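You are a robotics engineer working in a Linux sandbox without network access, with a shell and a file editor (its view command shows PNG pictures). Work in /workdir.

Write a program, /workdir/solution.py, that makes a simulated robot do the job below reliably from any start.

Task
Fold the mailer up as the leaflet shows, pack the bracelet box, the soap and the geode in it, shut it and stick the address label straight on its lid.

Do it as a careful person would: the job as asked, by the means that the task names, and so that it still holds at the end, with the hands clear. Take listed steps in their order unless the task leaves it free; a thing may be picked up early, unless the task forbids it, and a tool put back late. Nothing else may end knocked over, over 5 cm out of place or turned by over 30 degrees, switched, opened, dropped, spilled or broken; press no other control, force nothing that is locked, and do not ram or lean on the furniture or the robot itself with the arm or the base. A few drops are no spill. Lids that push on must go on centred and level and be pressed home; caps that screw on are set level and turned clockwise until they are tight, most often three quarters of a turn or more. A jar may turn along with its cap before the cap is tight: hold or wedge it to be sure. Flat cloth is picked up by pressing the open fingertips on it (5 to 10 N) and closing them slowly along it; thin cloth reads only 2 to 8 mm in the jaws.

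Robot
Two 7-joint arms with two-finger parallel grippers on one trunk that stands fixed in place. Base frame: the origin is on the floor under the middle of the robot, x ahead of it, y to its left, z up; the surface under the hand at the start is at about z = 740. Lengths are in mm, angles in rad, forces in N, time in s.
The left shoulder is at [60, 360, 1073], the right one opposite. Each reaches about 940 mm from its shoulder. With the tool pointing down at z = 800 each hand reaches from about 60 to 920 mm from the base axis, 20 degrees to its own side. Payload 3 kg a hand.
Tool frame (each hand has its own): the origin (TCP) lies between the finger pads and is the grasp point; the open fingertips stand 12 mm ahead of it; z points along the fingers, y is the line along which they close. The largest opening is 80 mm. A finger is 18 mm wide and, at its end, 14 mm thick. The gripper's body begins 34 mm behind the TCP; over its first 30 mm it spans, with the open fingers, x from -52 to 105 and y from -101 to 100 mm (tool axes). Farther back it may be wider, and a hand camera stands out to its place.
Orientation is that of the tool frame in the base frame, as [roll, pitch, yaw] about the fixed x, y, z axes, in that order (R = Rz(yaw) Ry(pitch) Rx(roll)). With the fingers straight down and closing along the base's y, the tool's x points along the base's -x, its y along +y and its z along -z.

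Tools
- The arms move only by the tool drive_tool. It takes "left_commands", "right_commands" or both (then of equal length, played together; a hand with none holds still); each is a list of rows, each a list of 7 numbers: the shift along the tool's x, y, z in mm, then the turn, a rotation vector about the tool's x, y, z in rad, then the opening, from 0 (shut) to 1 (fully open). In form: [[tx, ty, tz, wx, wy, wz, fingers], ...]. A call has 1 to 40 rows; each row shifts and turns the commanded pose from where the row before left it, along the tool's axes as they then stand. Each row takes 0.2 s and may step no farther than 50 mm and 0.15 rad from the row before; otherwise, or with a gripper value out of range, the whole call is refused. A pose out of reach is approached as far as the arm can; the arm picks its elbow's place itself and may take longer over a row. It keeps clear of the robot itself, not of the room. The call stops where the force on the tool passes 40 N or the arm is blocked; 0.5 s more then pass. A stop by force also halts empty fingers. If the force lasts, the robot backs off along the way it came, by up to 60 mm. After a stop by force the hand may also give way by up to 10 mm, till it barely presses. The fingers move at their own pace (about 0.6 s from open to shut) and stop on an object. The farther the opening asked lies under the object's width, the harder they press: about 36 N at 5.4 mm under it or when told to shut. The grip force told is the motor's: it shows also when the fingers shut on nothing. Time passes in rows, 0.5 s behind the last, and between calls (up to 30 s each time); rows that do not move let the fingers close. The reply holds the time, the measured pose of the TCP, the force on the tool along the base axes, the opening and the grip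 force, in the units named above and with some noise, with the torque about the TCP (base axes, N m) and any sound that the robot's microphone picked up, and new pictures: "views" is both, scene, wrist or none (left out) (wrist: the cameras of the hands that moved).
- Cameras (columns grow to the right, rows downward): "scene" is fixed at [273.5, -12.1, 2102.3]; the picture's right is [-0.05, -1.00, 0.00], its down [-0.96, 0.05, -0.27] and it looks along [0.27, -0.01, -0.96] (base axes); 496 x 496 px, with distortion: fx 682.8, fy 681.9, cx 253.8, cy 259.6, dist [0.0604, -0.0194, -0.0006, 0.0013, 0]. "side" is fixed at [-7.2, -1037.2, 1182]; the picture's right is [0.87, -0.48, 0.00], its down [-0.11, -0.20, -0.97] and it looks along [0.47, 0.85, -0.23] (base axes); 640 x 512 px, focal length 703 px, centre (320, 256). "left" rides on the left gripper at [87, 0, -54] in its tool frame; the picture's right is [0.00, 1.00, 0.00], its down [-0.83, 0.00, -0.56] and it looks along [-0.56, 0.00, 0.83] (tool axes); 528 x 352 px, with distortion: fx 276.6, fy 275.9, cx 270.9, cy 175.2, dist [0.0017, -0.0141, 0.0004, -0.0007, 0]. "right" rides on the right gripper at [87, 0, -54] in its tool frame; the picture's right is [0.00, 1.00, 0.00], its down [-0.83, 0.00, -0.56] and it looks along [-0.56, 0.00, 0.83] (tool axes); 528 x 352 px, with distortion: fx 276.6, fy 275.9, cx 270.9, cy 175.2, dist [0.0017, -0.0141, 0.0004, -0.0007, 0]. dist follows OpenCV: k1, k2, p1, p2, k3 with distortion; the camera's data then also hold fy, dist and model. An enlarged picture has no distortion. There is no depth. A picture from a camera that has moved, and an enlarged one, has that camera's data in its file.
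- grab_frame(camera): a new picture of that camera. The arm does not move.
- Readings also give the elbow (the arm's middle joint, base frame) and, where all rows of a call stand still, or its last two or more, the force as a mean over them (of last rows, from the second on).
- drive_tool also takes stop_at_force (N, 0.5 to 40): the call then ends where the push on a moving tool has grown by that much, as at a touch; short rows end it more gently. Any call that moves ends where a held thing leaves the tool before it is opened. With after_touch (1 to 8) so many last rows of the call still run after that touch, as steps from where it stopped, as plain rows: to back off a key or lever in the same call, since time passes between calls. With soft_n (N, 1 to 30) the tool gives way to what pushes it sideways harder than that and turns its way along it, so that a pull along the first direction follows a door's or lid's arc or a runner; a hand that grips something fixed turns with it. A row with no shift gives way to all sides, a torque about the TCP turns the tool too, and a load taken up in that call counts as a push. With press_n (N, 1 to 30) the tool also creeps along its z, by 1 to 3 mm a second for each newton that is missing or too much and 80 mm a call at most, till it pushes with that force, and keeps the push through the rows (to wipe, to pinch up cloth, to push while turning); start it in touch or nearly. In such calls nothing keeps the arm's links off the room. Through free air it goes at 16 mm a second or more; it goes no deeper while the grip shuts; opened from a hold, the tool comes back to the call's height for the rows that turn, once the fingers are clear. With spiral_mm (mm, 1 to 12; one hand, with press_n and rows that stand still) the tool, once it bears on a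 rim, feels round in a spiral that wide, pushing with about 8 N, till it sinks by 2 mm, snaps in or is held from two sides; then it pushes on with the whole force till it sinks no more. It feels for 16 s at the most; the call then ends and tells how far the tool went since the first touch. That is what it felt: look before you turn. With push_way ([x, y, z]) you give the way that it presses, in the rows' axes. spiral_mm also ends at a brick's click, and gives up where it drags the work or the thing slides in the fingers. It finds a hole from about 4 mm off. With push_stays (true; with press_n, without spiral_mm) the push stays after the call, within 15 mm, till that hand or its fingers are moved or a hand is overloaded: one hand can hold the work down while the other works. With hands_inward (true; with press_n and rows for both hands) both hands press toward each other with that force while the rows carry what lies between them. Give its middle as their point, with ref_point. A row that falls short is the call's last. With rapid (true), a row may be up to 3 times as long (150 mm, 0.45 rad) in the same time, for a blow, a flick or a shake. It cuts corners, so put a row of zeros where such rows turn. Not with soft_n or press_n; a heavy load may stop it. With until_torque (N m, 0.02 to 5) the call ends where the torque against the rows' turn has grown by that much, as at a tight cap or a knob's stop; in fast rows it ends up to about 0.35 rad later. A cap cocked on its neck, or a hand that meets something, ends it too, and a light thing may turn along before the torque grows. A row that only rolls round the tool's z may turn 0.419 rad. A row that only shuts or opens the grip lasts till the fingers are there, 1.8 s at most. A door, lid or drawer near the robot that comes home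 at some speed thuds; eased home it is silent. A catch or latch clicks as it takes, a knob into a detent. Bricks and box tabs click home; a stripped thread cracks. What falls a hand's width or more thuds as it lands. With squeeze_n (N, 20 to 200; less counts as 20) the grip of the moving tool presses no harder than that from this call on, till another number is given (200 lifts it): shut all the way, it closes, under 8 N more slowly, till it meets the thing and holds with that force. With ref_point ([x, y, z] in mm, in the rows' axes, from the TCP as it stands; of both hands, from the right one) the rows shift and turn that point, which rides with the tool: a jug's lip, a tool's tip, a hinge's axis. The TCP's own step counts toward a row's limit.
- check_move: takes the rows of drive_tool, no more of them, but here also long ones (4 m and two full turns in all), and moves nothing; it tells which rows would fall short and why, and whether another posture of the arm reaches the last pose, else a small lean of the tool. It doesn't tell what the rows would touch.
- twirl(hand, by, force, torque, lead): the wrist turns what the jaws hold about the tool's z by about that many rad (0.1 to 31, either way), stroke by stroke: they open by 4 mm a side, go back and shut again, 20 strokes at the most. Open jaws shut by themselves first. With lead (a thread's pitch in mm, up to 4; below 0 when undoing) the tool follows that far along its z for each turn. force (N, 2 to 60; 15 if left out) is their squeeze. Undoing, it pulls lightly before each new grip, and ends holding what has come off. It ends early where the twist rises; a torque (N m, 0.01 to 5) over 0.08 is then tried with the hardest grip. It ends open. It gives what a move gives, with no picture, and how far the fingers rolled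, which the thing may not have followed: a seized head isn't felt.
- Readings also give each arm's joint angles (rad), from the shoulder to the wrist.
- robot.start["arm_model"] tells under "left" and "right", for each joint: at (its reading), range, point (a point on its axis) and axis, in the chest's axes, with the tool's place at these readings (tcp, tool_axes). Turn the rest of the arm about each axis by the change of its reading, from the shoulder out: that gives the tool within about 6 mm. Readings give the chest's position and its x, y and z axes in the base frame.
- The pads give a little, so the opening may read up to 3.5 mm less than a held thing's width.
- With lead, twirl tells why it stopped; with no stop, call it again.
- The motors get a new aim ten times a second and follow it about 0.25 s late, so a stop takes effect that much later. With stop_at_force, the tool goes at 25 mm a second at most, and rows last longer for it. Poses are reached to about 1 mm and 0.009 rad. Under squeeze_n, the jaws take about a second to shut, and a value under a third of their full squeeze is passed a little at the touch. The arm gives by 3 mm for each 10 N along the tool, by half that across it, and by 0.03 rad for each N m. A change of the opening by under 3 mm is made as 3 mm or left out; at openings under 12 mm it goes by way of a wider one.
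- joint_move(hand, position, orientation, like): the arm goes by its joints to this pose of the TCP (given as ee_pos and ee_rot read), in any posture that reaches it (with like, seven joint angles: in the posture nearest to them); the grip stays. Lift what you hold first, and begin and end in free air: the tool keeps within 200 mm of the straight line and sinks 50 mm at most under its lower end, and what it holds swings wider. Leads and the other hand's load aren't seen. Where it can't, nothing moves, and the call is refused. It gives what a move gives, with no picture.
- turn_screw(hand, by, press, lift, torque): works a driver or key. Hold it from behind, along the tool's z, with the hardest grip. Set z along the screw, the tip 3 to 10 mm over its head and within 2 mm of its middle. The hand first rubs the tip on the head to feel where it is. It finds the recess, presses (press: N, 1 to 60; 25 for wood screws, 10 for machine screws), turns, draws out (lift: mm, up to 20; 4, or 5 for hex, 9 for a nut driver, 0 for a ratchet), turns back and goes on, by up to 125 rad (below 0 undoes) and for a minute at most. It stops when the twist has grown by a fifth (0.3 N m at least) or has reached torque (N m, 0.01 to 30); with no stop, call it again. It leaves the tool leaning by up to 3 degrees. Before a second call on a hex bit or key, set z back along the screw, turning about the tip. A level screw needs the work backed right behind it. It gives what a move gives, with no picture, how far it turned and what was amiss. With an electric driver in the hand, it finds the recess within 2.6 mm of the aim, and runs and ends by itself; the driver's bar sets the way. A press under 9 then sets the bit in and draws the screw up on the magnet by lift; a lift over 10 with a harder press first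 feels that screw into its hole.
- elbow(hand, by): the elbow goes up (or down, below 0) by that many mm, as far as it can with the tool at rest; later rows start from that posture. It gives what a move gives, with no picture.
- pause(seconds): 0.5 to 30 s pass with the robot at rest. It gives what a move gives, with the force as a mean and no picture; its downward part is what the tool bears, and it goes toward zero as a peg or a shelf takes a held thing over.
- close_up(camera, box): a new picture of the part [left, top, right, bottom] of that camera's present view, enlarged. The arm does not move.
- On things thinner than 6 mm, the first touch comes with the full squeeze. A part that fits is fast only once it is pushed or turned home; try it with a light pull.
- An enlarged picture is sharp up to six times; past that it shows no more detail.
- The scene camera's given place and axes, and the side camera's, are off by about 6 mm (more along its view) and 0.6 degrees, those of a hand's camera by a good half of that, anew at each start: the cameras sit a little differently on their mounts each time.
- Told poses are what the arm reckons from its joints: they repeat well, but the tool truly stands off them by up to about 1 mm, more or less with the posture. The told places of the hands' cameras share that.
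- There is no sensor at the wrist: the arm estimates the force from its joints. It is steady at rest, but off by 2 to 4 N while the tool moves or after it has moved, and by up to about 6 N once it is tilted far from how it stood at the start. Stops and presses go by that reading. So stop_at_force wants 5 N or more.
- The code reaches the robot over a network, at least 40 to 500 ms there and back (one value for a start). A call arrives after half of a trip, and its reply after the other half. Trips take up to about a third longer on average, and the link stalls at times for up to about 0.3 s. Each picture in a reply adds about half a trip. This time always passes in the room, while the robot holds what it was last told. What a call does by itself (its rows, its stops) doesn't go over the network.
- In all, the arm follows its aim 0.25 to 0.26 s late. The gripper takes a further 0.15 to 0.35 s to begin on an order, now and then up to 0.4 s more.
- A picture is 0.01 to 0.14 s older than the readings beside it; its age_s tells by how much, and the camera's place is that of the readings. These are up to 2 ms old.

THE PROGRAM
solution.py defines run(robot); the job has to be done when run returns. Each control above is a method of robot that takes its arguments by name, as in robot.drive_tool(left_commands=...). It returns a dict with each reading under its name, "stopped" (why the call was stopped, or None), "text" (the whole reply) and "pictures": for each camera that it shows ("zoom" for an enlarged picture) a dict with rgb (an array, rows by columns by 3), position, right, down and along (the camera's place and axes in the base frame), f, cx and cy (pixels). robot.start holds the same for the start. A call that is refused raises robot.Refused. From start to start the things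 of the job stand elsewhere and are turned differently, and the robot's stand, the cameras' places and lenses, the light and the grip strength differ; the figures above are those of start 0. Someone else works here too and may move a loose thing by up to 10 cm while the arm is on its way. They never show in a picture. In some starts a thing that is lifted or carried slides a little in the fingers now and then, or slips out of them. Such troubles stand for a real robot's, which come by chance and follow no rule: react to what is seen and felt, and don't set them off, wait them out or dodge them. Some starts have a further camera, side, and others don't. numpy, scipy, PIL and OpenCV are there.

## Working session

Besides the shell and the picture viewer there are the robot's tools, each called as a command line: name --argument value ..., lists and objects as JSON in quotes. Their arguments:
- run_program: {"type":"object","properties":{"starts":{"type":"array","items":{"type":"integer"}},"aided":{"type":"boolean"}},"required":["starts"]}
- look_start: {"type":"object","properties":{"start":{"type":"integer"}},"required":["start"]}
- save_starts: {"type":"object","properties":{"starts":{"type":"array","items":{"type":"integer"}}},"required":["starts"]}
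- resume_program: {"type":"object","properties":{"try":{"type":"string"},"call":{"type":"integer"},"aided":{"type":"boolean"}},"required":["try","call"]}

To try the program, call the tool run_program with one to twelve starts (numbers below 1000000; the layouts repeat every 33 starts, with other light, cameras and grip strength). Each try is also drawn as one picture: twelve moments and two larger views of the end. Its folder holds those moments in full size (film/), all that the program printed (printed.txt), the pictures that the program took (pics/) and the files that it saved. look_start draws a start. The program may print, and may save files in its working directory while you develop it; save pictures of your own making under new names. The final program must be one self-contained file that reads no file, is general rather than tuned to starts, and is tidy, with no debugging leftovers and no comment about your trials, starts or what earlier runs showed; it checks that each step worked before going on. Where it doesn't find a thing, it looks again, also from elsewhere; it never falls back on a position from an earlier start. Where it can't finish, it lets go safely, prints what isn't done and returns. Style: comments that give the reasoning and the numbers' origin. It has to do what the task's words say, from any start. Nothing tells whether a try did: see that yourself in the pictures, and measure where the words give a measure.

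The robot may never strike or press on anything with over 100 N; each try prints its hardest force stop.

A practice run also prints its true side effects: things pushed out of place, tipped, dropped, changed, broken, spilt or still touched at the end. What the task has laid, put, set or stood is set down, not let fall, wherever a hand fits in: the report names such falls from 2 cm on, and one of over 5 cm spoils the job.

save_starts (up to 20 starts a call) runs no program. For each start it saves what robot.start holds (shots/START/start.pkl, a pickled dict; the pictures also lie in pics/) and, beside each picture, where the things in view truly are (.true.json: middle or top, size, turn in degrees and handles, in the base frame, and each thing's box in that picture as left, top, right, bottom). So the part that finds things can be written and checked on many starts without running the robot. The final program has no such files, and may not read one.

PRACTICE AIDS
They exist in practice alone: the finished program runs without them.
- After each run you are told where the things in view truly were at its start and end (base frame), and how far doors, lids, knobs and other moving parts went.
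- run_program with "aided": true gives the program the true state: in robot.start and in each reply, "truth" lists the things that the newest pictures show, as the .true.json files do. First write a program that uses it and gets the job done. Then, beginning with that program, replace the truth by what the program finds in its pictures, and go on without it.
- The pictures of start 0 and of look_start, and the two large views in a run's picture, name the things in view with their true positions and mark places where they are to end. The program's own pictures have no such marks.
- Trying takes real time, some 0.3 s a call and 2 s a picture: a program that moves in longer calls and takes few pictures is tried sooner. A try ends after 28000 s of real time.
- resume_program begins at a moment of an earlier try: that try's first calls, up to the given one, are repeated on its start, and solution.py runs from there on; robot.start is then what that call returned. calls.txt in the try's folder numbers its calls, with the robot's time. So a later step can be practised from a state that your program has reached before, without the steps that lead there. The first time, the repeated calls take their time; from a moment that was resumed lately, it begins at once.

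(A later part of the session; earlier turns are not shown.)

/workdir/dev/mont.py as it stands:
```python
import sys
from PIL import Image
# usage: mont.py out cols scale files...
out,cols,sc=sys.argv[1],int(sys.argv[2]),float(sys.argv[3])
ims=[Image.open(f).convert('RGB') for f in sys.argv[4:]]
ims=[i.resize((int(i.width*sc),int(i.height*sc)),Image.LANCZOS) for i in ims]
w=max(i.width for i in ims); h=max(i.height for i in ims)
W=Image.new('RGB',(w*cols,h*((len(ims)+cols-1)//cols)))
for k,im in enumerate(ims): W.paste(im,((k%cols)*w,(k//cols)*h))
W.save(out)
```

```bash
cd /workdir && sed -n 420,830p src/e_steps.py; cat src/f_run.py
```

```text
        arms.grip('right', 0., squeeze_n=30)
        if arms.opening('right') < 1:
            raise Trouble('the front wall is not in the jaws')
        start, goal = room.mailer, self.places[place]
        self.expect(goal)
        turns = np.linspace(start['yaw'], goal['yaw'], int(abs(start['yaw'] - goal['yaw']) / 3) + 2)
        arms.move({'right': [flat(goal['x'], goal['y'], yaw) @ handle for yaw in turns]}, 12)
        arms.grip('right', 60.)       # wide: a finger that rubbed the wall on its way up would tip the box onto its lid
        arms.move({'right': raised(arms.aim['right'], 50)})
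        self.look()
        return self.is_at(place, 25, 8)

    # ------------------------------------------------------------ ears and side walls

    def hold_flap(self, s):
        self.hold(HAND_ON[s], self.frame() @ tip([s * 178, 0, CARD], down(90 - 90 * s)), 11, 80.)

    def fold_front_ear(self, s):
        """Takes the ear between the fingers and turns it: a push would bend the front wall out with it."""
        arms, M, hand, name = self.arms, self.frame(), HAND_ON[s], SIDE[s] + 'front ear'
        first = self.angle(name)
        self.hold_flap(-s)
        arms.travel({hand: raised(M @ on_front_ear(s, first), 55)}, {hand: 56.})
        arms.move({hand: M @ on_front_ear(s, first)}, 8)
        arms.grip(hand, 0., squeeze_n=20)
        if not 1 < arms.opening(hand) < 5:
            raise Trouble('the ear is not in the jaws')
        self.expect({name: 82.})
        arms.move({hand: [M @ on_front_ear(s, angle) for angle in np.linspace(first, 140, 29)]})
        arms.pause(5)
        arms.move({hand: [M @ on_front_ear(s, angle) for angle in np.linspace(140, 82, 13)]})
        held = arms.opening(hand) > 1
        arms.grip(hand, 40.)
        arms.move({hand: raised(arms.aim[hand], 50)})
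        self.let_go(opposite(hand))
        self.look()
        return held and self.angle(name) > 68

    def fold_back_ear(self, s):
        arms, M, hand, name = self.arms, self.frame(), HAND_ON[s], SIDE[s] + 'back ear'
        first = max(0., self.angle(name) - 15)
        start = M @ at_back_ear(s, first, 16)
        self.hold_flap(-s)
        arms.travel({hand: moved(start, s * 25 * M[:3, 0])}, {hand: 0.})
        arms.move({hand: start})
        self.expect({name: 82.})
        arms.move({hand: [M @ at_back_ear(s, angle) for angle in np.linspace(first, 140, 11)]})
        arms.pause(5)
        arms.move({hand: [M @ at_back_ear(s, angle) for angle in (125, 110, 95, 80, 65)]})
        arms.move({hand: moved(arms.aim[hand], s * 40 * M[:3, 0] + [0, 0, 60])})
        self.let_go(opposite(hand))
        self.look()
        return self.angle(name) > 68

    def raise_flaps(self, attempt):
        """Lifts both side flaps by their tips at once, so that the two pushes cancel.

        The first lift only curls the tips up; the second takes them with the fingers' flat sides."""
        arms, M = self.arms, self.frame()
        shift = dict.fromkeys(HANDS, np.zeros(3))

        def both(points, step=10.):
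            arms.move({HAND_ON[s]: [moved(M @ beside_flap(s, *point), shift[HAND_ON[s]]) for point in points] for s in SIDE}, step)

        def by_edge(angle, push):
            return 93 + (120.2 - push) * cos(angle) + .9 * sin(angle), 1.5 + (120.2 - push) * sin(angle) - .9 * cos(angle)

        def by_side(angle):
            return (93 + ramp(angle, 2, 118, 15, 116.5, 40, 117, 90, 118) * cos(angle) + 1.5 * sin(angle),
                    118 * sin(angle) - ramp(angle, 2, 3.5, 40, 4, 70, 4.5))
        arms.travel({HAND_ON[s]: M @ beside_flap(s, 222, 28) for s in SIDE}, dict.fromkeys(HANDS, 80.))
        higher = arms.feel({HAND_ON[s]: M @ beside_flap(s, 222, 0) for s in SIDE})
        shift = {hand: np.array([0, 0, higher[hand] - .2]) for hand in HANDS}
        both([by_edge(0, -8)])
        both([by_edge(0, 3)], 2)
        for s in SIDE:                  # the tips are where the fingers stopped
            give = arms.give(HAND_ON[s]) @ M[:3, 0] * s
            shift[HAND_ON[s]] += s * M[:3, 0] * np.clip(give - 3 - .5 * attempt, -2.5, 1.5)
        self.expect({SIDE[s] + name: angle for s in SIDE for name, angle in (('outer', 33.), ('top', 10.), ('inner', 4.))})
        both([by_edge(angle, 3) for angle in (0, 2, 5, 9, 14, 19)])
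        arms.pause(1)
        both([by_edge(14, 3), by_edge(9, 3), by_edge(6, -8), (222, 8)])
        both([(222, .6)], 1.5)
        both([(211, .6)], 2)
        both([by_side(angle) for angle in (4, 7, 11, 15, 20, 25, 30, 36, 42, 48, 54, 61, 68, 75)], 15)
        arms.pause(3)
        both([by_side(angle) for angle in (65, 55, 45, 38)] + [(215, 62), (230, 80)], 15)
        self.look()
        return all(self.flap_height(s) > 50 for s in SIDE)

    def flap_height(self, s):
        return past_flap_tip(*(self.angle(SIDE[s] + name) for name in ('outer', 'top', 'inner')), 0, 0)[1]

    def roll_side(self, s):
        """Stands a side wall up, rolls its inner wall over the ears and presses the tabs into their slots.

        The wall's top only passes the ears while front and back wall stand square. The other hand sees to that:
        it holds the front wall and, on the first side, then props the lid."""
        arms, M, hand = self.arms, self.frame(), HAND_ON[s]
        other, v, first = opposite(hand), -14, s > 0

        def flap(*folds, lean=20):
            return M @ beside_flap(s, *past_flap_tip(*folds, lean), lean, v=v)

        def astride(u, z):
            return M @ tip([s * u, v, z], down(-90))

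        def prop(*place):
            return M @ propping_lid(*place)
        handle = M @ on_front_wall(-s * 70, 90 + 90 * s)
        arms.travel({other: raised(handle, 50), hand: M @ beside_flap(s, 225, 55, 15, v=v)}, {other: 50., hand: 80.})
        arms.move({other: handle})
        arms.grip(other, 0., squeeze_n=60)
        if arms.opening(other) < 1:
            raise Trouble('the front wall is not in the jaws')
        arms.move({other: raised(handle, -3)}, 2)
        folds = [self.angle(SIDE[s] + name) for name in ('outer', 'top', 'inner')]
        entry = flap(folds[0] - 6, *folds[1:], 18, lean=15)
        arms.move({hand: [moved(entry, s * 22 * M[:3, 0]), entry]})
        self.expect({SIDE[s] + 'outer': 90., SIDE[s] + 'top': 50., SIDE[s] + 'inner': 16.})
        arms.move({hand: [flap(*point) for point in (
            (35, 10, 4, 18), (45, 13, 5, 18), (53, 16, 6, 18), (60, 18, 6, 18), (68, 20, 7, 17), (75, 22, 7, 17), (83, 24, 8, 16),
            (90, 26, 8, 16), (91, 33, 10, 15), (91, 42, 13, 15), (91, 47, 15, 14), (91, 52, 16, 14)) if point[0] > folds[0]]}, 12)
        arms.move({other: raised(handle, -1)}, jaws={other: 50.})
        arms.move({other: raised(handle, 50)})
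        if first:
            arms.travel({other: prop(20, 125, 140)}, {other: 0.})
            arms.move({other: [prop(20, 55, 140)] + [prop(angle, 55, ramp(angle, 30, 140, 80, 130)) for angle in range(30, 79, 6)]}, 12)
        else:
            self.stand_by(**{other: SIDE_VIEW})
        arms.move({hand: flap(91, 53, 20, 14)})
        # As the jaws narrow, the outer finger comes in beside the wall and the inner one folds the flap down.
        for opening in (60., 48., 38.):
            arms.move({hand: M @ beside_flap(s, 48, 70, 24, opening, v)}, 5, {hand: opening})
        arms.move({hand: [M @ beside_flap(s, u, z, lean, 38, v) for u, z, lean in ((45, 55, 12), (44, 40, 0), (44, 20, 0))]}, 4)
        arms.move({hand: astride(83, 20)}, 2, {hand: 26.})
        arms.move({hand: astride(87, 20)}, 2, {hand: 17.})
        closed = False
        for squeeze in (60, 90):
            # The tabs scrape over the base on their way to the slots, which takes a firm squeeze.
            arms.move({hand: astride(89.5, 22)}, 2, {hand: 0.}, squeeze_n=squeeze)
            arms.pause(.5)
            if arms.opening(hand) > 11:
                arms.grip(hand, 26.)
                continue
            arms.grip(hand, 10.6)           # outer wall, ear and inner wall are 10 mm together
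            arms.pause(1.5)
            arms.land({hand: astride(89.5, 15)}, 10)                # the palm presses the tabs into their slots
            closed = arms.pose(hand)[2, 3] - astride(89.5, 15)[2, 3] < 1.5
            arms.move({hand: astride(89.5, 17)}, 4)
            if closed:
                break
        self.expect({SIDE[s] + 'top': 90., SIDE[s] + 'inner': 90., 'front': 89., 'back': 89.})
        if first:
            arms.move({other: [prop(58), prop(58, 150)]}, 12)
        arms.grip(hand, 80.)                # wide, or a wall that springs open would be lifted along, and the box with it
        arms.move({hand: astride(89.5, 95)})
        self.look()
        return closed and self.side_stands(s)

    def side_stands(self, s):
        return self.angle(SIDE[s] + 'outer') > 83 and self.angle(SIDE[s] + 'top') + self.angle(SIDE[s] + 'inner') > 150

    def press_side(self, s):
        """Presses a wall's top with about 25 N. It is home where the fingers sink to the wall's height."""
        arms, hand = self.arms, HAND_ON[s]
        top = self.frame() @ tip([s * 88, 0, 62], down(-90, -90, 8))
        arms.travel({hand: raised(top, 25)}, {hand: 0.})
        arms.land({hand: top}, 12)
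        home = arms.pose(hand)[2, 3] - top[2, 3] < 1.5
        self.let_go(hand)
        return home

    def seat_sides(self, attempt):
        home = []
        for s in (1, -1):
            home.append(self.press_side(s))
            self.stand_by(**{HAND_ON[s]: SIDE_VIEW})
        self.room.mailer.update({SIDE[s] + name: angle for s in SIDE for name, angle in (
            ('outer', 90.), ('top', 93.), ('inner', 87.), ('front ear', 90.), ('back ear', 90.))}, front=90., back=90.)
        self.loose = {'lid', 'tuck'}
        self.look()
        return all(home)

    # ------------------------------------------------------------ the lid

    def fold_tuck(self, attempt):
        """Presses the tuck flap's edge toward the lid's crease. The push goes down into the box, so it needs no holding."""
        self.look()
        arms, M = self.arms, self.frame()
        chord = LID_LENGTH * unit(0) + TUCK_LENGTH * unit(self.angle('tuck'))
        length, slope = np.linalg.norm(chord), 90 + self.angle('lid') + bearing(chord)

        def at(angle, distance):
            return M @ tip([0, *(LID_CREASE + distance * unit(angle))], down(180))
        arms.travel({'left': at(slope, length + 25)}, {'left': 0.})
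        arms.move({'left': at(slope, length + 4)}, 8)
        arms.move({'left': at(slope, length - 4)}, 2)
        self.expect({'tuck': 91., 'lid': -22.})
        arms.move({'left': [at(ramp(distance, 100, 92, length, slope), distance) for distance in np.linspace(length - 4, 75, 20)]}, 4)
        arms.pause(5)
        arms.move({'left': at(92, 150)})
        self.look()
        return self.angle('tuck') > 80

    def fold_wing(self, s):
        """One hand stands the lid upright and presses on its top edge, the other sweeps the wing in."""
        arms, M, hand = self.arms, self.frame(), HAND_ON[s]
        other, name, slope = opposite(hand), SIDE[s] + 'wing', 90 + self.angle('lid')

        def on_nose(angle, dz):
            return raised(M @ tip([0, *(LID_CREASE + 105.5 * unit(angle))], down(-90)), dz)
        self.hold(other, on_nose(slope, 0), 2)
        arms.move({other: [on_nose(angle, -3) for angle in np.linspace(slope, 88, 5)]}, 8)
        arms.move({other: on_nose(88, -9)}, 2)
        self.expect({'lid': -2.})
        first = max(0., self.angle(name) - 15)
        arms.travel({hand: moved(M @ at_wing(s, first, 15), s * 40 * M[:3, 0])}, {hand: 0.})
        self.expect({name: 89.})
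        arms.move({hand: [M @ at_wing(s, first, 15)] + [M @ at_wing(s, angle) for angle in np.linspace(first, 153, 13)]})
        arms.pause(5)
        arms.move({hand: [M @ at_wing(s, angle) for angle in (140, 120, 100, 80)] + [moved(M @ at_wing(s, 80), s * 50 * M[:3, 0])]}, 12)
        self.let_go(other)
        self.expect({'lid': -13.})
        self.look()
        return self.angle(name) > 80

    def lower_lid(self, attempt):
        """Draws the lid forward with a fingertip pressed on its top edge: a level push would slide the box."""
        arms, M, rise = self.arms, self.frame(), 90 - self.angle('lid')

        def on_nose(angle, gap):        # with the rear one of the open fingers
            return M @ tip([0, *(LID_CREASE + (105.5 + gap) * unit(180 - angle) - [47, 0])], down(180))
        arms.travel({'left': raised(on_nose(rise, 0), 28)}, {'left': 80.})
        arms.land({'left': on_nose(rise, 0)}, 3)
        self.expect({'lid': 30.})
        arms.move({'left': [on_nose(angle, ramp(angle, 54, -1, 75, -3)) for angle in np.linspace(rise, 35, 11)]}, 8)
        arms.pause(4)
        arms.move({'left': [on_nose(angle, -1) for angle in (42, 50, 58, 66)] + [on_nose(70, 10), raised(on_nose(70, 10), 20)]}, 8)
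        self.look()
        return self.angle('lid') > 15

    def shut_lid(self, attempt):
        """With one finger on the lid and one on the tuck flap, bends the flap in so that it passes the front wall."""
        arms, M = self.arms, self.frame()
        rise, tuck = 94 - self.angle('lid'), self.angle('tuck')
        if rise > 20:
            start = M @ astride_nose(max(rise, 48), tuck, 45)[0]
            arms.travel({'left': start @ pose([0, 0, -45])}, {'left': 45.})
            arms.move({'left': start})
            self.expect({'lid': 90., 'tuck': 90.})
            arms.move({'left': [M @ astride_nose(angle, tuck, 45)[0] for angle in np.linspace(max(rise, 48), 46, 4)]}, 6)
            for rises, tuck in (((42,), 100), ((37, 32, 27, 22, 17), 115)):
                opening = astride_nose(30, tuck)[1]
                arms.move({'left': [M @ astride_nose(angle, tuck)[0] for angle in rises]}, 3, {'left': opening})
            lean = np.degrees(np.arccos(-arms.aim['left'][2, 2]))
            arms.move({'left': [M @ astride_nose(angle, tuck, opening, tilt)[0]
                                 for angle, tilt in ((15, .7 * lean), (13, .3 * lean), (11, 0), (8, -8))]}, 3)
            arms.move({'left': M @ astride_nose(-6, tuck, opening, -8)[0]}, 2)
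        else:
            self.expect({'lid': 90.})
            self.hold('left', M @ tip([0, -25, LID_TOP], down(180)), 6, 0.)
        arms.pause(5)
        self.let_go('left')
        self.look()
        return self.is_shut()

    def is_shut(self):
        return self.angle('lid') > 86 and min(self.angle(name) for name in ('tuck', 'left wing', 'right wing')) > 80

    # ------------------------------------------------------------ the label

    def seek_label(self):
        room = self.room
        for turn, elevation, distance in ((200, 68, 240), (240, 62, 300), (170, 70, 380)):
            self.arms.travel({'right': camera_pose('right', room.label[:3, 3], bearing(room.label[:, 0]) + turn, elevation, distance)}, {'right': 80.})
            view = self.view('right')
            label = find_label(view)
            if label is not None:
                finer = find_label(view, label[:2, 3], 80)
                return label if finer is None else finer
        return None

    def peel_label(self, attempt):
        """Pinches the corner that stands out of the feeder, from the right, and peels the label up."""
        room, arms = self.room, self.arms
        label = self.seek_label()
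        if label is None:
            raise Trouble('the label is not seen on the feeder')
        room.label = label

        self.skew = next((skew for skew in range(0, 40, 5) if reach_left('right', label @ at_label(skew, 55, 14)) > 15), 40)

        def at(back, z):
            return label @ at_label(self.skew, back, z)
        arms.travel({'right': at(55, 14)}, {'right': 24.})
        arms.move({'right': [at(32, 5), at(-2, 3)]}, 6)
        arms.move({'right': at(-1, 7)}, 2, {'right': 14.})
        arms.move({'right': at(0, 10)}, 2, {'right': 0.}, squeeze_n=20)
        arms.move({'right': [at(4, 18), at(8, 30)]}, 3)
        arms.move({'right': [at(14, 45), at(20, 60), at(25, 80), at(30, 110)]}, 5)
        arms.load['right'] = np.array([[-19, 0, 35, 28], [-19, 0, 68, 30]], float)
        if find_label(self.view('scene', label[:3, 3]), label[:2, 3], 80) is None:
            return True
        arms.load['right'] = None
        return False

    def on_lid(self, hand, u, v=LABEL_PLACE[1]):
        """The edge of closed fingertips on the shut lid, each hand leant to its own side."""
        side = 180 if hand == 'left' else 0
        return self.frame() @ tip([u, v, LID_TOP], down(side, side, 45 if hand == 'left' else 25), x=8)

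    def lay_label(self, attempt):
        """The glue would pull the lid up and drag the box, so the left hand holds the lid and then the label."""
        arms, M = self.arms, self.frame()

        def at(*place):
            return M @ laying_label(self.skew, *place)
        self.hold('left', self.on_lid('left', -72), 5, 0.)
        arms.travel({'right': raised(at(52), 28)})
        arms.move({'right': at(52)}, 6)
        arms.load['right'] = None
        arms.move({'right': [at(height) for height in (47, 42, 36, 30, 24, 18)]}, 2.5)
        pin = self.on_lid('left', *(LABEL_PLACE + [-32, 20 * sin(self.skew)]))
        arms.move({'left': [raised(self.on_lid('left', -72), 12), raised(pin, 12)]}, 8)
        arms.land({'left': pin}, 5)
        arms.move({'right': at(20)}, 2, {'right': 13.})
        arms.move({'right': at(20, 30)}, 1.5)
        arms.move({'right': at(55, 60)})
        self.let_go('left')
        return True

    def smooth_label(self, attempt):
        """Wipes the label down from its fixed end, in lanes as wide as the closed fingers."""
        arms = self.arms
        self.look()
        self.hold('left', self.on_lid('left', -72), 8, 0.)
        for v in LABEL_PLACE[1] + np.array([0, -13, 13]):
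            start, end = (self.on_lid('right', LABEL_PLACE[0] + u, v) for u in (-41, 47))
            arms.travel({'right': raised(start, 15)}, {'right': 0.})
            higher = arms.feel({'right': start})['right']
            arms.move({'right': raised(end, higher - 2.5)}, 5)
            arms.move({'right': raised(end, 15)}, 5)
        self.let_go('left')
        views = self.look()
        points = plane(self.frame()[:2, 3], 90, .5, TABLE + LID_TOP)
        for view in views:
            for _, yaw, _, _ in white_patches(view, points, 1.):
                return self.is_shut() and abs(wrap(yaw + 90 - self.room.mailer['yaw'], -90, 180)) < 5
        return False

    # ------------------------------------------------------------ the order of the steps

    def steps(self):
        """What is to be done, at which work place, how, and in how many tries at most."""
        return [
            ('find the things', None, self.survey, 3),
            ('clear the ground', None, self.clear_ground, 6),
            ('slide the blank into place', None, self.slide_blank, 6),
            ('fold the front wall', 'walls', self.fold_front, 5),
            ('raise the end of the lid', 'walls', self.curl_tuck, 5),
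            ('fold the back wall', 'walls', self.fold_back, 4),
            ('turn the box', None, lambda attempt: self.move_box('sides'), 3),
            *((f'fold the {SIDE[s]}{ear}', 'sides', lambda attempt, fold=fold, s=s: fold(s), 4)
              for ear, fold in (('front ear', self.fold_front_ear), ('back ear', self.fold_back_ear)) for s in (1, -1)),
            ('raise the side flaps', 'sides', self.raise_flaps, 5),
            ('roll the right wall', 'sides', lambda attempt: self.roll_side(1), 3),
            ('roll the left wall', 'sides', lambda attempt: self.roll_side(-1), 3),
            ('press the side walls home', None, self.seat_sides, 3),
            ('draw the box to the middle', None, lambda attempt: self.move_box('lid'), 3),
            *((f'pack the {name}', 'lid', lambda attempt, name=name: self.pack(name), 5) for name in PACKING),
            ('fold the tuck flap', 'lid', self.fold_tuck, 4),
            ('fold the left wing', 'lid', lambda attempt: self.fold_wing(-1), 3),
            ('fold the right wing', 'lid', lambda attempt: self.fold_wing(1), 3),
            ('lower the lid', None, self.lower_lid, 3),
            ('shut the lid', None, self.shut_lid, 4),
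            ('peel the label off', None, self.peel_label, 4),
            ('lay the label on the lid', None, self.lay_label, 2),
            ('smooth the label down', None, self.smooth_label, 2)]

    def recover(self):
        """Gets the hands clear, puts down what is carried and finds the mailer again."""
        arms = self.arms
        if self.carried and arms.opening('left') < GOODS[self.carried[0]][0] - 8:
            self.room.goods.pop(self.carried[0], None)
            arms.load['left'] = self.carried = None
        arms.withdraw()
        if self.carried:
            self.park()
        if self.places:
            self.look()

    def attempt(self, what, place, step, tries):
        for attempt in range(tries):
            try:
                if place and not self.is_at(place, 35, 12):
                    self.slide_blank(attempt) if self.angle('front') < 45 else self.move_box(place)
                if step(attempt):
                    return True
                print(f'{what}: not right yet')
            except Trouble as trouble:
                print(f'{what}: {trouble}')
                try:
                    self.recover()
                except Trouble as further:
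                    print(f'{what}: {further}')
        return False
def run(robot):
    job = Job(robot)
    steps = job.steps()
    for index, step in enumerate(steps):
        if not job.attempt(*step):
            job.arms.withdraw()
            print('Not done:', ', '.join(what for what, *_ in steps[index:]))
            return
    print('Done: the mailer is folded, packed, shut and labelled.')
```

```bash
cd /workdir && cat src/b_vision.py
```

```text
# ---------------------------------------------------------------- pictures

WOOD = np.array([150., 127., 92.])      # each picture is scaled so that the table has this colour
GOODS = {'bracelet box': (56., 88., 19.), 'soap': (44., 64., 18.), 'geode': (48., 56., 19.)}
LABEL = (88., 46.)
FEEDER = (118., 120., 75.)              # the label lies on its top, with its middle over the front face


def chroma(rgb):
    """Log ratios red/green and blue/green: they tell colours apart whatever the shade."""
    logs = np.log(np.asarray(rgb, np.float32) + 6)
    return logs[..., 0] - logs[..., 1], logs[..., 2] - logs[..., 1]


class Camera:
    """What is learnt about a camera: how far it sits off its told place and axes, and its colour cast."""

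    def __init__(self, name):
        self.name = name
        self.spread = np.array([6, 6, 10, .6, .6, .6] if name == 'scene' else [3.5, 3.5, 6, .35, .35, .35])    # as told
        self.error = np.zeros(6)
        self.gain = 1.


class View:
    """A picture, its camera and what its colours say. `balls` cover the hands, which hide what is behind them."""

    def __init__(self, picture, camera, balls):
        self.camera = camera
        axes = np.array([picture['right'], picture['down'], picture['along']], float).T
        self.told = pose(picture['position'], Rotation.from_matrix(axes).as_matrix())
        self.focal = np.array([picture['f'], picture.get('fy', picture['f'])], float)
        self.centre = np.array([picture['cx'], picture['cy']], float) - .5
        self.dist = picture.get('dist')
        rgb = cv2.GaussianBlur(np.asarray(picture['rgb'], np.float32), (0, 0), .6)
        self.shape = rgb.shape[:2]
        self.clear = np.ones(self.shape, np.uint8)
        pixels, depths = self.project(balls[:, :3])
        for pixel, depth, radius in zip(pixels, depths, balls[:, 3]):
            if depth > 2.5 * radius + 30 and np.abs(pixel).max() < 2000:
                cv2.circle(self.clear, tuple(int(c) for c in pixel), int(1.25 * radius * self.focal[0] / depth), 0, -1)
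        self.clear = self.clear > 0
        self.balance(rgb)
        rgb *= camera.gain
        self.red, self.blue = chroma(rgb)
        self.light = rgb.mean(-1) / WOOD.mean()
        self.tealness = (rgb[..., 1] + rgb[..., 2]) / 2 - rgb[..., 0]
        self.teal = (self.red < -.33) & (np.abs(self.blue) < .25) & self.clear
        self.warm = (self.red - self.blue > .22) & (self.red > -.02) & (self.blue < -.06) & self.clear

    def balance(self, rgb):
        """Sets the camera's gains so that the wood in the middle of the table has its usual colour."""
        x, y = np.meshgrid(np.arange(540, 720, 6.), np.arange(-450, 520, 6.))
        colours = self.sample(rgb, np.stack([x, y, np.full_like(x, TABLE)], -1)).reshape(-1, 3)
        red, blue = chroma(colours)
        colours = colours[(red > 0) & (red < .36) & (blue < -.13) & (blue > -.55)]
        if len(colours) > 500:
            self.camera.gain = WOOD / np.median(colours, 0)

    def frame(self):
        return self.told @ pose(self.camera.error[:3], rotation(self.camera.error[3:]))

    def project(self, points):
        frame = self.frame()
        q = (points - frame[:3, 3]) @ frame[:3, :3]
        xy = q[..., :2] / np.maximum(q[..., 2:], 10)
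        if self.dist is not None:
            k1, k2, p1, p2, k3 = self.dist
            x, y = np.clip(xy[..., 0], -1.3, 1.3), np.clip(xy[..., 1], -1.3, 1.3)
            r = x * x + y * y
            xy = xy * (1 + r * (k1 + r * (k2 + r * k3)))[..., None] + np.stack(
                [2 * p1 * x * y + p2 * (r + 2 * x * x), 2 * p2 * x * y + p1 * (r + 2 * y * y)], -1)
        return xy * self.focal + self.centre, q[..., 2]

    def sample(self, image, points):
        """The image's values at a two-dimensional array of points in the room; zero outside the picture."""
        return lookup(image, self.project(points)[0])

    def silhouette(self, frames, shrink=1):
        mask = np.zeros((self.shape[0] // shrink, self.shape[1] // shrink), np.uint8)
        corners = self.project(np.vstack([apply(frame, OUTLINE[name]) for name, frame in frames.items()]))[0]
        corners = np.clip(((corners + .5) / shrink - .5) * 8, -3e4, 3e4).astype(np.int32)
        for polygon in np.split(corners, np.cumsum([len(OUTLINE[name]) for name in frames])[:-1]):
            cv2.fillConvexPoly(mask, polygon, 1, shift=3)
        return mask


def lookup(image, pixels):
    pixels = pixels.astype(np.float32)
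    return cv2.remap(np.asarray(image, np.float32), pixels[..., 0], pixels[..., 1], cv2.INTER_LINEAR)


def plane(centre, reach, cell, z):
    """A square of points at height z: rows run along x, columns along y."""
    steps = np.arange(-reach, reach + cell / 2, cell)
    x, y = np.meshgrid(centre[0] + steps, centre[1] + steps, indexing='ij')
    return np.stack([x, y, np.full_like(x, z)], -1)


def largest_patch(mask):
    labels, count = ndimage.label(mask)
    if not count:
        return mask
    return labels == 1 + np.argmax(np.bincount(labels.ravel())[1:])


# ---------------------------------------------------------------- finding the mailer

def overlap_score(views, around):
    """A function that tells how much teal, less how much table, a state's silhouette covers (mm^2 per view)."""
    gains = []
    for view in views:
        gain = np.where(view.teal, 1, np.where(view.warm, -1, -.15 * view.clear)).astype(np.float32)
        gain = cv2.resize(gain, (view.shape[1] // 2, view.shape[0] // 2), interpolation=cv2.INTER_AREA)
        gains.append(gain * (2 * view.project(around)[1] / view.focal[0]) ** 2 / len(views))

    def score(state):
        frames = panel_frames(state)
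        return sum(float(gain[view.silhouette(frames, 2) > 0].sum()) for view, gain in zip(views, gains))
    return score


def climb(score, guess, spread):
    """Pattern search over the entries named in `spread`, held weakly to the guess."""
    ways = [{name: 1} for name in spread]
    ways += [{PANELS[name][0]: 1, name: -1} for name in spread if name in PANELS and PANELS[name][0] in spread]

    def value(state):
        return score(state) - 15 * sum(((state[name] - guess[name]) / spread[name]) ** 2 for name in spread)
    guess = {**dict.fromkeys(spread, 0.), **guess}
    best, most = guess, value(guess)
    for share in (1, .5, .25, .12):
        for _ in range(6):
            before = most
            for way in ways:
                step = share * min(spread[name] for name in way)
                for sign in (1, -1):
                    state = {**best, **{name: best[name] + sign * step * k for name, k in way.items()}}
                    worth = value(state)
                    if worth > most:
                        best, most = state, worth
                        break
            if most == before:
                break
    return best, most


def match_edges(view, state, reach):
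    """Pairs points of the model's outline with the nearest step from teal to table across it."""
    frames = panel_frames(state)
    covered = view.silhouette(frames)
    eye = view.frame()[:3, 3]
    rows = []
    for index, (name, frame) in enumerate(frames.items()):
        sight = eye - apply(frame, OUTLINE[name].mean(0))
        facing = sight @ frame[:3, 2] / np.linalg.norm(sight)
        if abs(facing) < .15:
            continue
        local, outward, crease = RIM[name][:, :3].copy(), RIM[name][:, 3:6], RIM[name][:, 6]
        local[:, 2] += np.sign(facing) * CARD / 2 * (1 - crease)       # cut edges are brown: only the face is teal
        pixels, depth = view.project(apply(frame, local))
        along = view.project(apply(frame, local + np.cross(outward, [0, 0, 1])))[0] - pixels
        normal = along[:, ::-1] * [1, -1] / (np.linalg.norm(along, axis=1, keepdims=True) + 1e-9)
        normal *= np.sign(((view.project(apply(frame, local + outward))[0] - pixels) * normal).sum(1, keepdims=True))
        bulge = crease * CARD / 2 * view.focal[0] / np.maximum(depth, 10)
        rows.append(np.c_[np.full(len(local), index), local, normal, pixels + normal * bulge[:, None], bulge][depth > 60])
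    rows = np.vstack(rows)
    rows = rows[lookup(covered, (rows[:, 6:8] + 3 * rows[:, 4:6])[None])[0] < .1]
    offsets = np.arange(-reach - 3, reach + 3.1, .5)
    pixels = rows[:, None, 6:8] + offsets[:, None] * rows[:, None, 4:6]
    tealness, teal, warm = (lookup(image, pixels) for image in (view.tealness, view.teal, view.warm))
    fall = (tealness[:, 4:-8] - tealness[:, 8:-4])
    valid = (teal[:, 1:-11] > .5) & (warm[:, 11:-1] > .5)
    best = np.argmax(valid * fall / (1 + (offsets[6:-6] / reach) ** 2), 1)
    each = np.arange(len(rows))
    near = np.clip(best[:, None] + np.arange(-3, 4), 0, fall.shape[1] - 1)
    weight = np.maximum(fall[each[:, None], near] - .5 * fall[each, best][:, None], 0) + 1e-9
    found = (weight * offsets[6:-6][near]).sum(1) / weight.sum(1)
    good = valid[each, best] & (fall[each, best] > 8)
    rows[:, 6:8] += rows[:, 4:6] * (found - rows[:, 8])[:, None]
    return rows[good]


def fit_edges(views, state, spread, cameras=()):
    """Refines the entries of the state named in `spread`, and the given cameras' errors, on the outline's edges.

    Returns the state and the share of the edge points that lie within a pixel and a half of the model."""
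    names = list(spread)
    prior = np.r_[[state.get(name, 0.) for name in names], np.zeros(6 * len(cameras))]
    sigma = np.concatenate([[spread[name] for name in names]] + [camera.spread for camera in cameras])
    x = np.concatenate([prior[:len(names)]] + [camera.error for camera in cameras])

    def unpack(x):
        for camera, error in zip(cameras, x[len(names):].reshape(-1, 6)):
            camera.error = error
        return {**state, **dict(zip(names, x))}

    def misses(x):
        frames = np.array(list(panel_frames(unpack(x)).values()))
        parts = []
        for view, rows in zip(views, matches):
            frame = frames[rows[:, 0].astype(int)]
            points = np.einsum('nij,nj->ni', frame[:, :3, :3], rows[:, 1:4]) + frame[:, :3, 3]
            parts.append(((view.project(points)[0] - rows[:, 6:8]) * rows[:, 4:6]).sum(1))
        return np.concatenate(parts)

    for reach in (12, 9, 6, 4, 3, 3):
        matches = [match_edges(view, unpack(x), reach) for view in views]
        miss = misses(x)
        if len(miss) < 20:
            return unpack(x), 0.
        slope = np.stack([misses(x + .01 * step) - miss for step in np.eye(len(x))], 1) / .01
        change = np.zeros(len(x))
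        for _ in range(5):
            weight = .3 / (1 + ((miss + slope @ change) / (reach / 4)) ** 2) ** 2
            change = np.linalg.solve(slope.T @ (weight[:, None] * slope) + np.diag(sigma ** -2.),
                                     -slope.T @ (weight * miss) - (x - prior) / sigma ** 2)
        x = x + change
    matches = [match_edges(view, unpack(x), 8) for view in views]
    return unpack(x), float(np.mean(np.abs(misses(x)) < 1.5))


def agreement(views, state):
    """How well the state's silhouette and the teal around it coincide (0 to 1), over all views."""
    frames = panel_frames(state)
    shared = either = 0
    for view in views:
        covered = view.silhouette(frames) > 0
        labels = ndimage.label(view.teal)[0]
        teal = np.isin(labels, np.unique(labels[covered & view.teal]))
        shared += (covered & teal).sum()
        either += (teal | covered & view.warm).sum()
    return shared / max(either, 1)


def follow(views, guesses, spread):
    """The mailer's state, searched near the guesses and, if it may have moved, around them. None if nothing fits."""
    score = overlap_score(views, middle_of(guesses[0]))
    for wide in (False, True):
        if wide and 'x' in spread:
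            steps = np.arange(-150, 151, 30)
            guesses = sorted(({**guess, 'x': guess['x'] + x, 'y': guess['y'] + y, 'yaw': guess['yaw'] + turn} for guess in guesses
                              for x in steps for y in steps for turn in range(-45, 46, 15)), key=score)[-3:]
        scaled = {name: size * (2.5 if wide else 1) for name, size in spread.items()}
        state = max((climb(score, guess, scaled) for guess in guesses), key=lambda found: found[1])[0]
        state, share = fit_edges(views, state, spread)
        if share > .5 and agreement(views, state) > .85:
            return state
    return None


def find_blank(views):
    """Tries the flat blank at every place and turn on a map of the teal that the views show."""
    cell = 6.
    points = plane((600, 0), 540, cell, TABLE + CARD)
    gain = sum(view.sample(view.teal * 1. - view.warm - .3 * (view.clear & ~view.teal & ~view.warm), points) for view in views)
    best = None
    for yaw in range(-180, 180, 3):
        stencil = np.zeros((101, 101), np.float32)
        for corners in OUTLINE.values():
            cv2.fillConvexPoly(stencil, np.int32((apply(flat(0, 0, yaw), corners)[:, 1::-1] / cell + 50) * 8), 1, shift=3)
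        scores = cv2.filter2D(gain.astype(np.float32), -1, stencil, borderType=cv2.BORDER_CONSTANT) / stencil.sum()
        where = np.unravel_index(np.argmax(scores), scores.shape)
        if best is None or scores[where] > best[0]:
            best = scores[where], {'x': points[where][0], 'y': points[where][1], 'yaw': float(yaw)}
    return best[1] if best[0] > .4 else None


# ---------------------------------------------------------------- finding the other things

def mark_of(view, name):
    """The colour that only this good has: pink card, the soap's green band, purple crystals."""
    if name == 'bracelet box':
        return (view.red > .3) & (view.blue > -.08) & (view.blue < .45) & (view.light > .4) & view.clear
    if name == 'soap':
        return (view.red < -.07) & (view.blue < -.22) & (view.light > .4) & view.clear
    return (view.blue > .55) & (view.red > .1) & view.clear


def top_of(view, name):
    """The colours of a good's top: its mark, with the cream soap or the geode's pale rim."""
    mask = mark_of(view, name)
    if name == 'soap':
        mask = mask | (view.red < .11) & (view.red > -.3) & (view.blue < -.07) & (view.light > 1.1)
    if name == 'geode':
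        mask = mask | (view.blue > -.12) & (view.red > -.27) & (view.red < .22) & (view.light > .6) | (view.blue > .3)
    return mask & view.clear


def spot_good(views, name, floor=TABLE):
    """Where most of the views show a good's mark, or None."""
    points = plane((620, 150), 520, 4., floor + GOODS[name][2])
    marked = sum(ndimage.uniform_filter(view.sample(mark_of(view, name), points), 5) for view in views)
    bare = sum(ndimage.uniform_filter(view.sample(view.warm & ~top_of(view, name), points), 3) for view in views)
    score = ndimage.uniform_filter(marked - bare, 7 if name == 'bracelet box' else 2)
    return points[largest_patch(score > .7 * score.max())].mean(0)[:2] if score.max() > .45 else None


def rectangle(points):
    """Middle, bearing of the short side, short and long side of the least rectangle around the points."""
    centre, (a, b), angle = cv2.minAreaRect(points[:, :2].astype(np.float32))
    return np.array(centre), wrap(angle + 90 * (a > b), -90, 180), min(a, b) + .5, max(a, b) + .5


def measure_good(view, name, near, floor=TABLE):
    """The pose of a good near a place: x runs along its short side. None if it is not seen whole."""
    short, long, height = GOODS[name]
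    points = plane(near, 150, 1., floor + height)
    mark = largest_patch(ndimage.binary_opening(view.sample(mark_of(view, name), points) > .5, iterations=2))
    if mark.sum() < 120:
        return None
    top = view.sample(top_of(view, name), points) > .5
    top &= np.linalg.norm(points - points[mark].mean(0), axis=-1) < np.hypot(short, long) / 2 + 14
    top = ndimage.binary_fill_holes(ndimage.binary_closing(top, iterations=2))
    top = largest_patch(ndimage.binary_opening(top, iterations=4))
    if name != 'geode':
        # A box shows a side too. Its top is what stays of the patch when that is slid away by the side's width.
        shift = (points[mark].mean(0) - view.frame()[:3, 3]) * (height / (view.frame()[2, 3] - floor))
        top &= ndimage.shift(top, shift[:2] * (1. if name == 'bracelet box' else .6), order=0)
    if top.sum() < .5 * short * long:
        return None
    centre, yaw, a, b = rectangle(points[top])
    if abs(a - short) > 9 or abs(b - long) > 10:
        return None
    if name == 'geode':
        # An uneven stone sits still in the jaws where it is narrowest.
        yaw = min(range(-90, 90, 2), key=lambda turn: np.ptp(points[top][:, :2] @ unit(turn)))
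    return flat(*centre, yaw, floor)


def white_patches(view, points, least_light):
    """Rectangles round the patches of white that have about the label's size."""
    white = (np.abs(view.red) < .16) & (view.blue > -.17) & (view.blue < .17) & (view.light > least_light) & view.clear
    cell = points[1, 0, 0] - points[0, 0, 0]
    mask = ndimage.binary_fill_holes(ndimage.binary_closing(view.sample(white, points) > .5, iterations=int(3 / cell)))
    labels, count = ndimage.label(ndimage.binary_opening(mask, iterations=int(7 / cell)))
    patches = [rectangle(points[labels == 1 + k]) for k in range(count)]
    return [patch for patch in patches if abs(patch[2] - LABEL[1]) < 8 and abs(patch[3] - LABEL[0]) < 9]


def find_label(view, near=(620, -280), reach=360):
    """The pose of the label on its feeder, x pointing into the feeder. None if it is not seen whole."""
    points = plane(near, reach, 2. if reach > 150 else .5, TABLE + FEEDER[2])
    dark = (view.light < .95) & (view.blue > -.05) & (view.red < .08) & (view.red > -.3)
    for centre, yaw, _, _ in white_patches(view, points, 1.2):
        for way in (yaw, yaw + 180):
            frame = flat(*centre, way, TABLE + FEEDER[2])
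            if view.sample(dark, apply(frame, plane((68, 0), 36, 6., 0))).mean() > .75:
                return frame
    return None
```

```bash
cd /workdir && cat dev/build.py; cat dev/lg.sh; cat dev/tr.sh; cat dev/ed.py; ls dev; ls runs | tail -20; ls runs/077_start11/pics; cat dev/x2.py
```

```text
"""build.py [final] | [run=NNN step=K] [last=K] [tries=N] [trace=a,b]"""
import sys,glob,pickle,base64
src=''.join(open(f).read()+'\n' for f in sorted(glob.glob('/workdir/src/[a-f]_*.py')))
import re
src=re.sub(r'\n{4,}','\n\n\n',src).rstrip()+'\n'
if 'final' not in sys.argv:
    a=dict(x.split('=') for x in sys.argv[1:])
    state,first='',0
    if 'run' in a:
        d="/workdir/runs/"+a["run"].replace("/","_start") if "/" in a["run"] else glob.glob("/workdir/runs/"+a["run"]+"_*")[0]
        raw=open(f"{d}/state_{a['step']}.pkl",'rb').read(); first=pickle.loads(raw)['call']; state=base64.b64encode(raw).decode()
        print('resume',d.split('/')[-1],first)
    src+=f"\nFIRST_CALL={first}\nSHIFT={a.get('shift',0)}\nLAST_STEP={a.get('last',99)}\nMAX_TRIES={a.get('tries',9)}\nTRACE={[t for t in a.get('trace','').split(',') if t]}\nSPLIT={[t for t in a.get('split','').split(',') if t]}\nSTATE={state!r}\nARM_MODEL={pickle.load(open('/workdir/shots/0/start.pkl','rb'))['arm_model']!r}\n"+open('/workdir/dev/z_dev.py').read()+('\n'+open('/workdir/dev/'+a['exp']+'.py').read() if 'exp' in a else '')
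compile(src,'solution.py','exec')
open('/workdir/solution.py','w').write(src)
#!/bin/bash
# lg.sh RUN[_startS] [STEP...]: summary of a run's log, or all calls of some steps
f=$(ls -d /workdir/runs/${1/\//_start}* | head -1)/log.txt; [[ $1 == */* ]] && f=/workdir/runs/${1/\//_start}/log.txt; shift
if [ -z "$1" ]; then grep -E "^====|LOOK|TROUBLE|RESULT False|STOP|SURVEY|heard|out of reach" $f | sed -E 's/np.float64//g; s/the force on the tool passed its limit//; s/ +/ /g; s/ \(from call ([0-9]+), ([0-9]+) s.*/ @\1 \2s/; s/lbe=90 lfe=90 //; s/rbe=90 rfe=90 //; s/lo=90 lt=93[^ ]* li=87[^ ]* //; s/ro=90 rt=93[^ ]* ri=87[^ ]* //; s/F=90 B=90 //; s/\[[0-9.]+s /[/' | cut -c1-${W:-230}
else for s in "$@"; do awk -v s="$s" '/^====/{p=($2==s)} p' $f | grep -v -E "grab_frame|close_up|CHECK|stand_by" | sed -E 's/ +/ /g; s/\[ /[/g; s/^([0-9]+) [0-9]+s [a-z_]+:/\1 /; s/>[a-z_]+:/>/g; s/ o80.0//g; s/([0-9]{3})\.[0-9]? /\1 /g' | cut -c1-${W:-200}; done; fi
#!/bin/bash
# tr.sh RUN/START STEP HAND [drop-regex]: traced calls of one hand with the truth beside them
o=l; [ $3 == l ] && o=r
W=400 dev/lg.sh $1 $2 | sed -E "s/\|$o \[[^]]*\] F\[[^]]*\]( o[0-9.]+)? ?//; s/ STOP stopped in row/ STOP/; s/; the commanded.*//; s/${4:-zzz}//g" | awk '/ true /{sub(/^[0-9]+ true /,""); printf " => %s",$0; next}{printf "\n%s",$0}' | cut -c1-${W:-210}
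def sub(path, *pairs):
    path='/workdir/src/'+{'a':'a_geometry','b':'b_vision','c':'c_motion','d':'d_plan','e':'e_steps','f':'f_run'}[path]+'.py' if len(path)==1 else path
    s=open(path).read()
    for a,b in pairs:
        assert s.count(a)==1,(s.count(a),a)
        s=s.replace(a,b)
    open(path,'w').write(s)
def between(path, start, end, text):
    path='/workdir/src/'+{'a':'a_geometry','b':'b_vision','c':'c_motion','d':'d_plan','e':'e_steps','f':'f_run'}[path]+'.py'
    s=open(path).read()
    assert s.count(start)==1,(s.count(start),start)
    i=s.index(start); j=s.index(end,i+1)
    open(path,'w').write(s[:i]+text+s[j:])
build.py
dry.py
dryall.sh
ed.py
geo.py
lay.py
lg.sh
lib0.py
mont.py
old
plan_test.py
tr.sh
tv.py
u.py
x1.py
x2.py
z_dev.py
062_start6
063_start6
064_start6
065_start6
066_start6
067_start6
068_start6
069_start14
069_start3
070_start11
070_start14
070_start18
070_start3
071_start11
072_start14
073_start18
074_start3
075_start3
076_start11
077_start11
258_scene.json
258_scene.png
259_right.json
259_right.png
260_left.json
260_left.png
261_zoom.json
261_zoom.png
262_side.json
262_side.png
def experiment(job):
    arms, M = job.arms, job.frame()
    def joints(hand):
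        model = job.robot.start['arm_model'][hand]
        T, J = pose(arms.readings['chest position'], np.transpose(arms.readings['chest axes'])), []
        for point, axis, at, angle in zip(model['point'], model['axis'], model['at'], arms.readings[hand + '_joint angles']):
            J.append(apply(T, point))
            R = rotation(np.degrees(angle - at) * np.array(axis))
            T = T @ pose(point - R @ point, R)
        return np.rint(J).astype(int)
    for h in HANDS:
        print(h[0], np.round(arms.readings[h + '_joint angles'], 2).tolist(), arms.readings[h + '_elbow'], joints(h)[[1, 3, 4, 6]].tolist())
    job.view('right'); job.view('left')
    job.view('scene', [560, 0, 900])
    try:
        job.robot.grab_frame(camera='side')
    except Exception: pass
```

```bash
cd /workdir && cat dev/z_dev.py; python3 dev/mont.py /tmp/m.png 2 1 runs/077_start11/pics/261_zoom.png runs/077_start11/pics/262_side.png
```

```text
# ======== development wrapper (not part of the final program)
import pickle, sys, time, traceback, base64
np.set_printoptions(precision=1, suppress=True, linewidth=250)
LOG = open('log.txt', 'w', buffering=1)
TN = {'front': 'front wall', 'back': 'back wall', 'lid': 'lid', 'tuck': 'tuck flap'}
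for _s in ('left ', 'right '):
    TN.update({_s + a: _s + b for a, b in (('back ear', 'back ear'), ('front ear', 'front ear'), ('wing', 'lid wing'), ('outer', 'outer wall'), ('top', 'wall top'), ('inner', 'inner wall'))})
SHORT = {n: (n[0].upper() if ' ' not in n else n[0] + ''.join(w[0] for w in n.split()[1:])) for n in TN}


def log(*a):
    print(*a, file=LOG)


class Spy:
    def __init__(self, robot):
        self._r, self.start, self.Refused = robot, robot.start, robot.Refused
        self.n, self.truth, self.t, self.fresh, self.pics = FIRST_CALL, {}, 0, set(), 0
        self.seen, self.moved = {}, 0
        self.take(robot.start)

    def take(self, r):
        if r.get('truth'):
            self.fresh = {t['name'] for t in r['truth']}
        for t in r.get('truth') or []:
            self.truth[t['name']] = t
            if r.get('pictures'):
                self.seen[t['name']] = self.n
            self.seen.setdefault(t['name'], -1)

    def state(self):
        m = self.truth.get('mailer')
        if not m:
            return None
        st = {'x': m['centre'][0], 'y': m['centre'][1], 'yaw': m['yaw']}
        st.update({n: self.truth['mailer ' + t]['now'] for n, t in TN.items() if 'mailer ' + t in self.truth and self.seen['mailer ' + t] >= self.moved})
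        return st

    def __getattr__(self, name):
        def call(**kw):
            keys = [k for k in kw if k.endswith('_commands')]
            if name == 'drive_tool' and len(kw[keys[0]]) > 2 and any(f'{f.name}:{f.lineno}'.startswith(tuple(SPLIT)) for f in traceback.extract_stack()) \
                    and not any(f.name == 'travel' for f in traceback.extract_stack()):
                for i in range(0, len(kw[keys[0]]), 2):
                    r = call(**{**kw, **{k: kw[k][i:i + 2] for k in keys}})
                    if r['stopped']:
                        break
                return r
            where = '>'.join(f'{f.name}:{f.lineno}' for f in traceback.extract_stack()[:-1] if f.name in Job.__dict__ and f.name not in ('attempt', 'view'))
            via = [f.name for f in traceback.extract_stack()[:-1] if f.name in Arms.__dict__][:1]
            r = getattr(self._r, name)(**kw)
            self.n += 1
            self.take(r)
            self.t = r.get('time', self.t)
            if name == 'check_move':
                if 'fall short' in r['text']:
                    log(self.n, where, 'CHECK', r['text'][:230].replace('\n', ' / '))
                return r
            if name in ('grab_frame', 'close_up'):
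                self.pics += 1
                log(self.n, name, kw['camera'], 'pic', self.pics)
                return r
            self.moved = self.n
            hands = [h for h in HANDS if h + '_commands' in kw or kw.get('hand') == h]
            rows = max([len(kw[h + '_commands']) for h in hands if h + '_commands' in kw] or [0])
            heard = [l[:260] for l in r['text'].splitlines() if not l.startswith(('stops so far', 'time', 'left_', 'right_', 'chest', 'left joints', 'right joints', 'stopped'))]
            log(self.n, f'{self.t:.0f}s', where, *via, rows or name, *[
                f"|{h[0]} {np.array(r[h + '_ee_pos'])} F{np.rint(r[h + '_force']).astype(int)} o{r[h + '_opening']:.1f}" + (f" e{np.rint(r[h + '_elbow']).astype(int)}" if 'arm' in (r['stopped'] or '') else '') for h in (HANDS if SPLIT else hands or HANDS)],
                *heard, *(['STOP', r['stopped'][:90]] if r['stopped'] else []))
            if TRACE and any(k in where for k in TRACE) and hands:
                self.n += 1
                self.pics += 1
                self.take(self._r.grab_frame(camera='scene'))
                log(self.n, '      true', fmt(self.state()))
            return r
        return call


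def fmt(st, other=None):
    if st is None:
        return '-'
    return ' '.join(f"{SHORT.get(k, k)}={v:.0f}" + (f"({wrap(v - other[k]):+.1f})" if other and k in other and abs(wrap(v - other[k])) > (.9 if k in ('x', 'y', 'yaw') else 2.5) else '')
                    for k, v in st.items() if abs(v) > .6 or k in ('x', 'y', 'yaw') or other and abs(other.get(k, 0)) > 2.5)


SPY = None
_follow, _view_init, _measure = follow, View.__init__, measure_good


def view_init(self, picture, camera, balls):
    _view_init(self, picture, camera, balls)
    self.meta = dict(n=SPY.n, pic=SPY.pics, camera=camera.name, balls=balls, error=camera.error.copy(), gain=camera.gain)


View.__init__ = view_init


def follow(views, guesses, spread):
    t0 = time.process_time()
    st = _follow(views, guesses, spread)
    tr = SPY.state()
    pickle.dump(dict(views=[v.meta for v in views], guesses=guesses, spread=spread, truth=tr, found=st, fresh=SPY.fresh), open(f'look_{SPY.n}.pkl', 'wb'))
    log('   LOOK', fmt(st and {**dict.fromkeys(['x', 'y', 'yaw', *TN], 0.), **st}, tr), '' if st else 'FAILED true: ' + fmt(tr), f'[{time.process_time() - t0:.1f}s', f'{agreement(views, st):.2f}]' if st else ']')
    return st


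def measure_good(view, name, near, floor=TABLE):
    g = _measure(view, name, near, floor)
    t = SPY.truth.get(name)
    if view.meta['n'] == SPY.n:
        pickle.dump(dict(view=view.meta, name=name, near=near, floor=floor, truth=t), open(f'good_{SPY.n}.pkl', 'wb'))
        log('   GOOD', name, None if g is None else (g[:2, 3], round(bearing(g[:, 0]))), t and (t['centre'], t['yaw'], t['tilt']))
    return g


def run(robot):
    global SPY
    SPY = spy = Spy(robot)
    first = 0
    if STATE:
        spy.start = {**spy.pause(seconds=.5), 'arm_model': pickle.loads(base64.b64decode(STATE)).get('arm_model') or ARM_MODEL}
    job = Job(spy)
    if STATE:
        saved = pickle.loads(base64.b64decode(STATE))
        first = saved['index'] + SHIFT
        job.room.__dict__.update(saved['room'])
        if job.room.clutter is not None:
            job.room.clutter = ndimage.distance_transform_edt(~np.unpackbits(job.room.clutter)[:job.room.GRID[..., 0].size].reshape(job.room.GRID.shape[:2]).astype(bool)) * job.room.CELL
        for name, d in saved['cameras'].items():
            job.cameras[name].__dict__.update(d)
        job.__dict__.update(saved['job'])
        job.arms.jaws, job.arms.load = saved['jaws'], saved['load']
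        job.overview = job.view('scene')
    if 'experiment' in globals():
        try:
            experiment(job)
        except Exception:
            print(traceback.format_exc()[-900:])
        return
    steps = job.steps()
    t0 = time.time()
    for index, (what, place, step, tries) in enumerate(steps):
        if index < first:
            continue
        room = dict(job.room.__dict__)
        if room['clutter'] is not None:
            room['clutter'] = np.packbits(room['clutter'] == 0)
        pickle.dump(dict(index=index, call=spy.n, room=room, cameras={n: c.__dict__ for n, c in job.cameras.items()}, jaws=job.arms.jaws, load=job.arms.load,
                         job={k: v for k, v in job.__dict__.items() if k not in ('robot', 'room', 'arms', 'cameras', 'overview')}), open(f'state_{index}.pkl', 'wb'))
        if index > LAST_STEP:
            break
        log(f'==== {index} {what} (from call {spy.n}, {spy.t:.0f} s, real {time.time() - t0:.0f} s)')

        def logged(attempt):
            try:
                ok = step(attempt)
            except Trouble as t:
                log('   TROUBLE', t)
                raise
            log('   RESULT', ok)
            return ok
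        try:
            ok = job.attempt(what, place, logged, min(tries, MAX_TRIES))
        except Exception:
            print(traceback.format_exc()[-900:])
            log(traceback.format_exc())
            return
        if index == 0 and ok:
            log('   SURVEY', fmt(job.room.mailer, spy.state()), 'edge', job.room.edge, job.places, {n: c.error for n, c in job.cameras.items()})
            log('   ', {n: (g[:2, 3], round(bearing(g[:, 0])), spy.truth.get(n, {}).get('centre'), spy.truth.get(n, {}).get('yaw')) for n, g in job.room.goods.items()},
                job.room.label[:3, 3], bearing(job.room.label[:, 0]), spy.truth.get('address label'))
        if not ok:
            print('FAILED at', index, what)
            break
    else:
        print('ALL DONE')
    print(f'{spy.n} calls, {spy.t:.0f} s, real {time.time() - t0:.0f} s')
```

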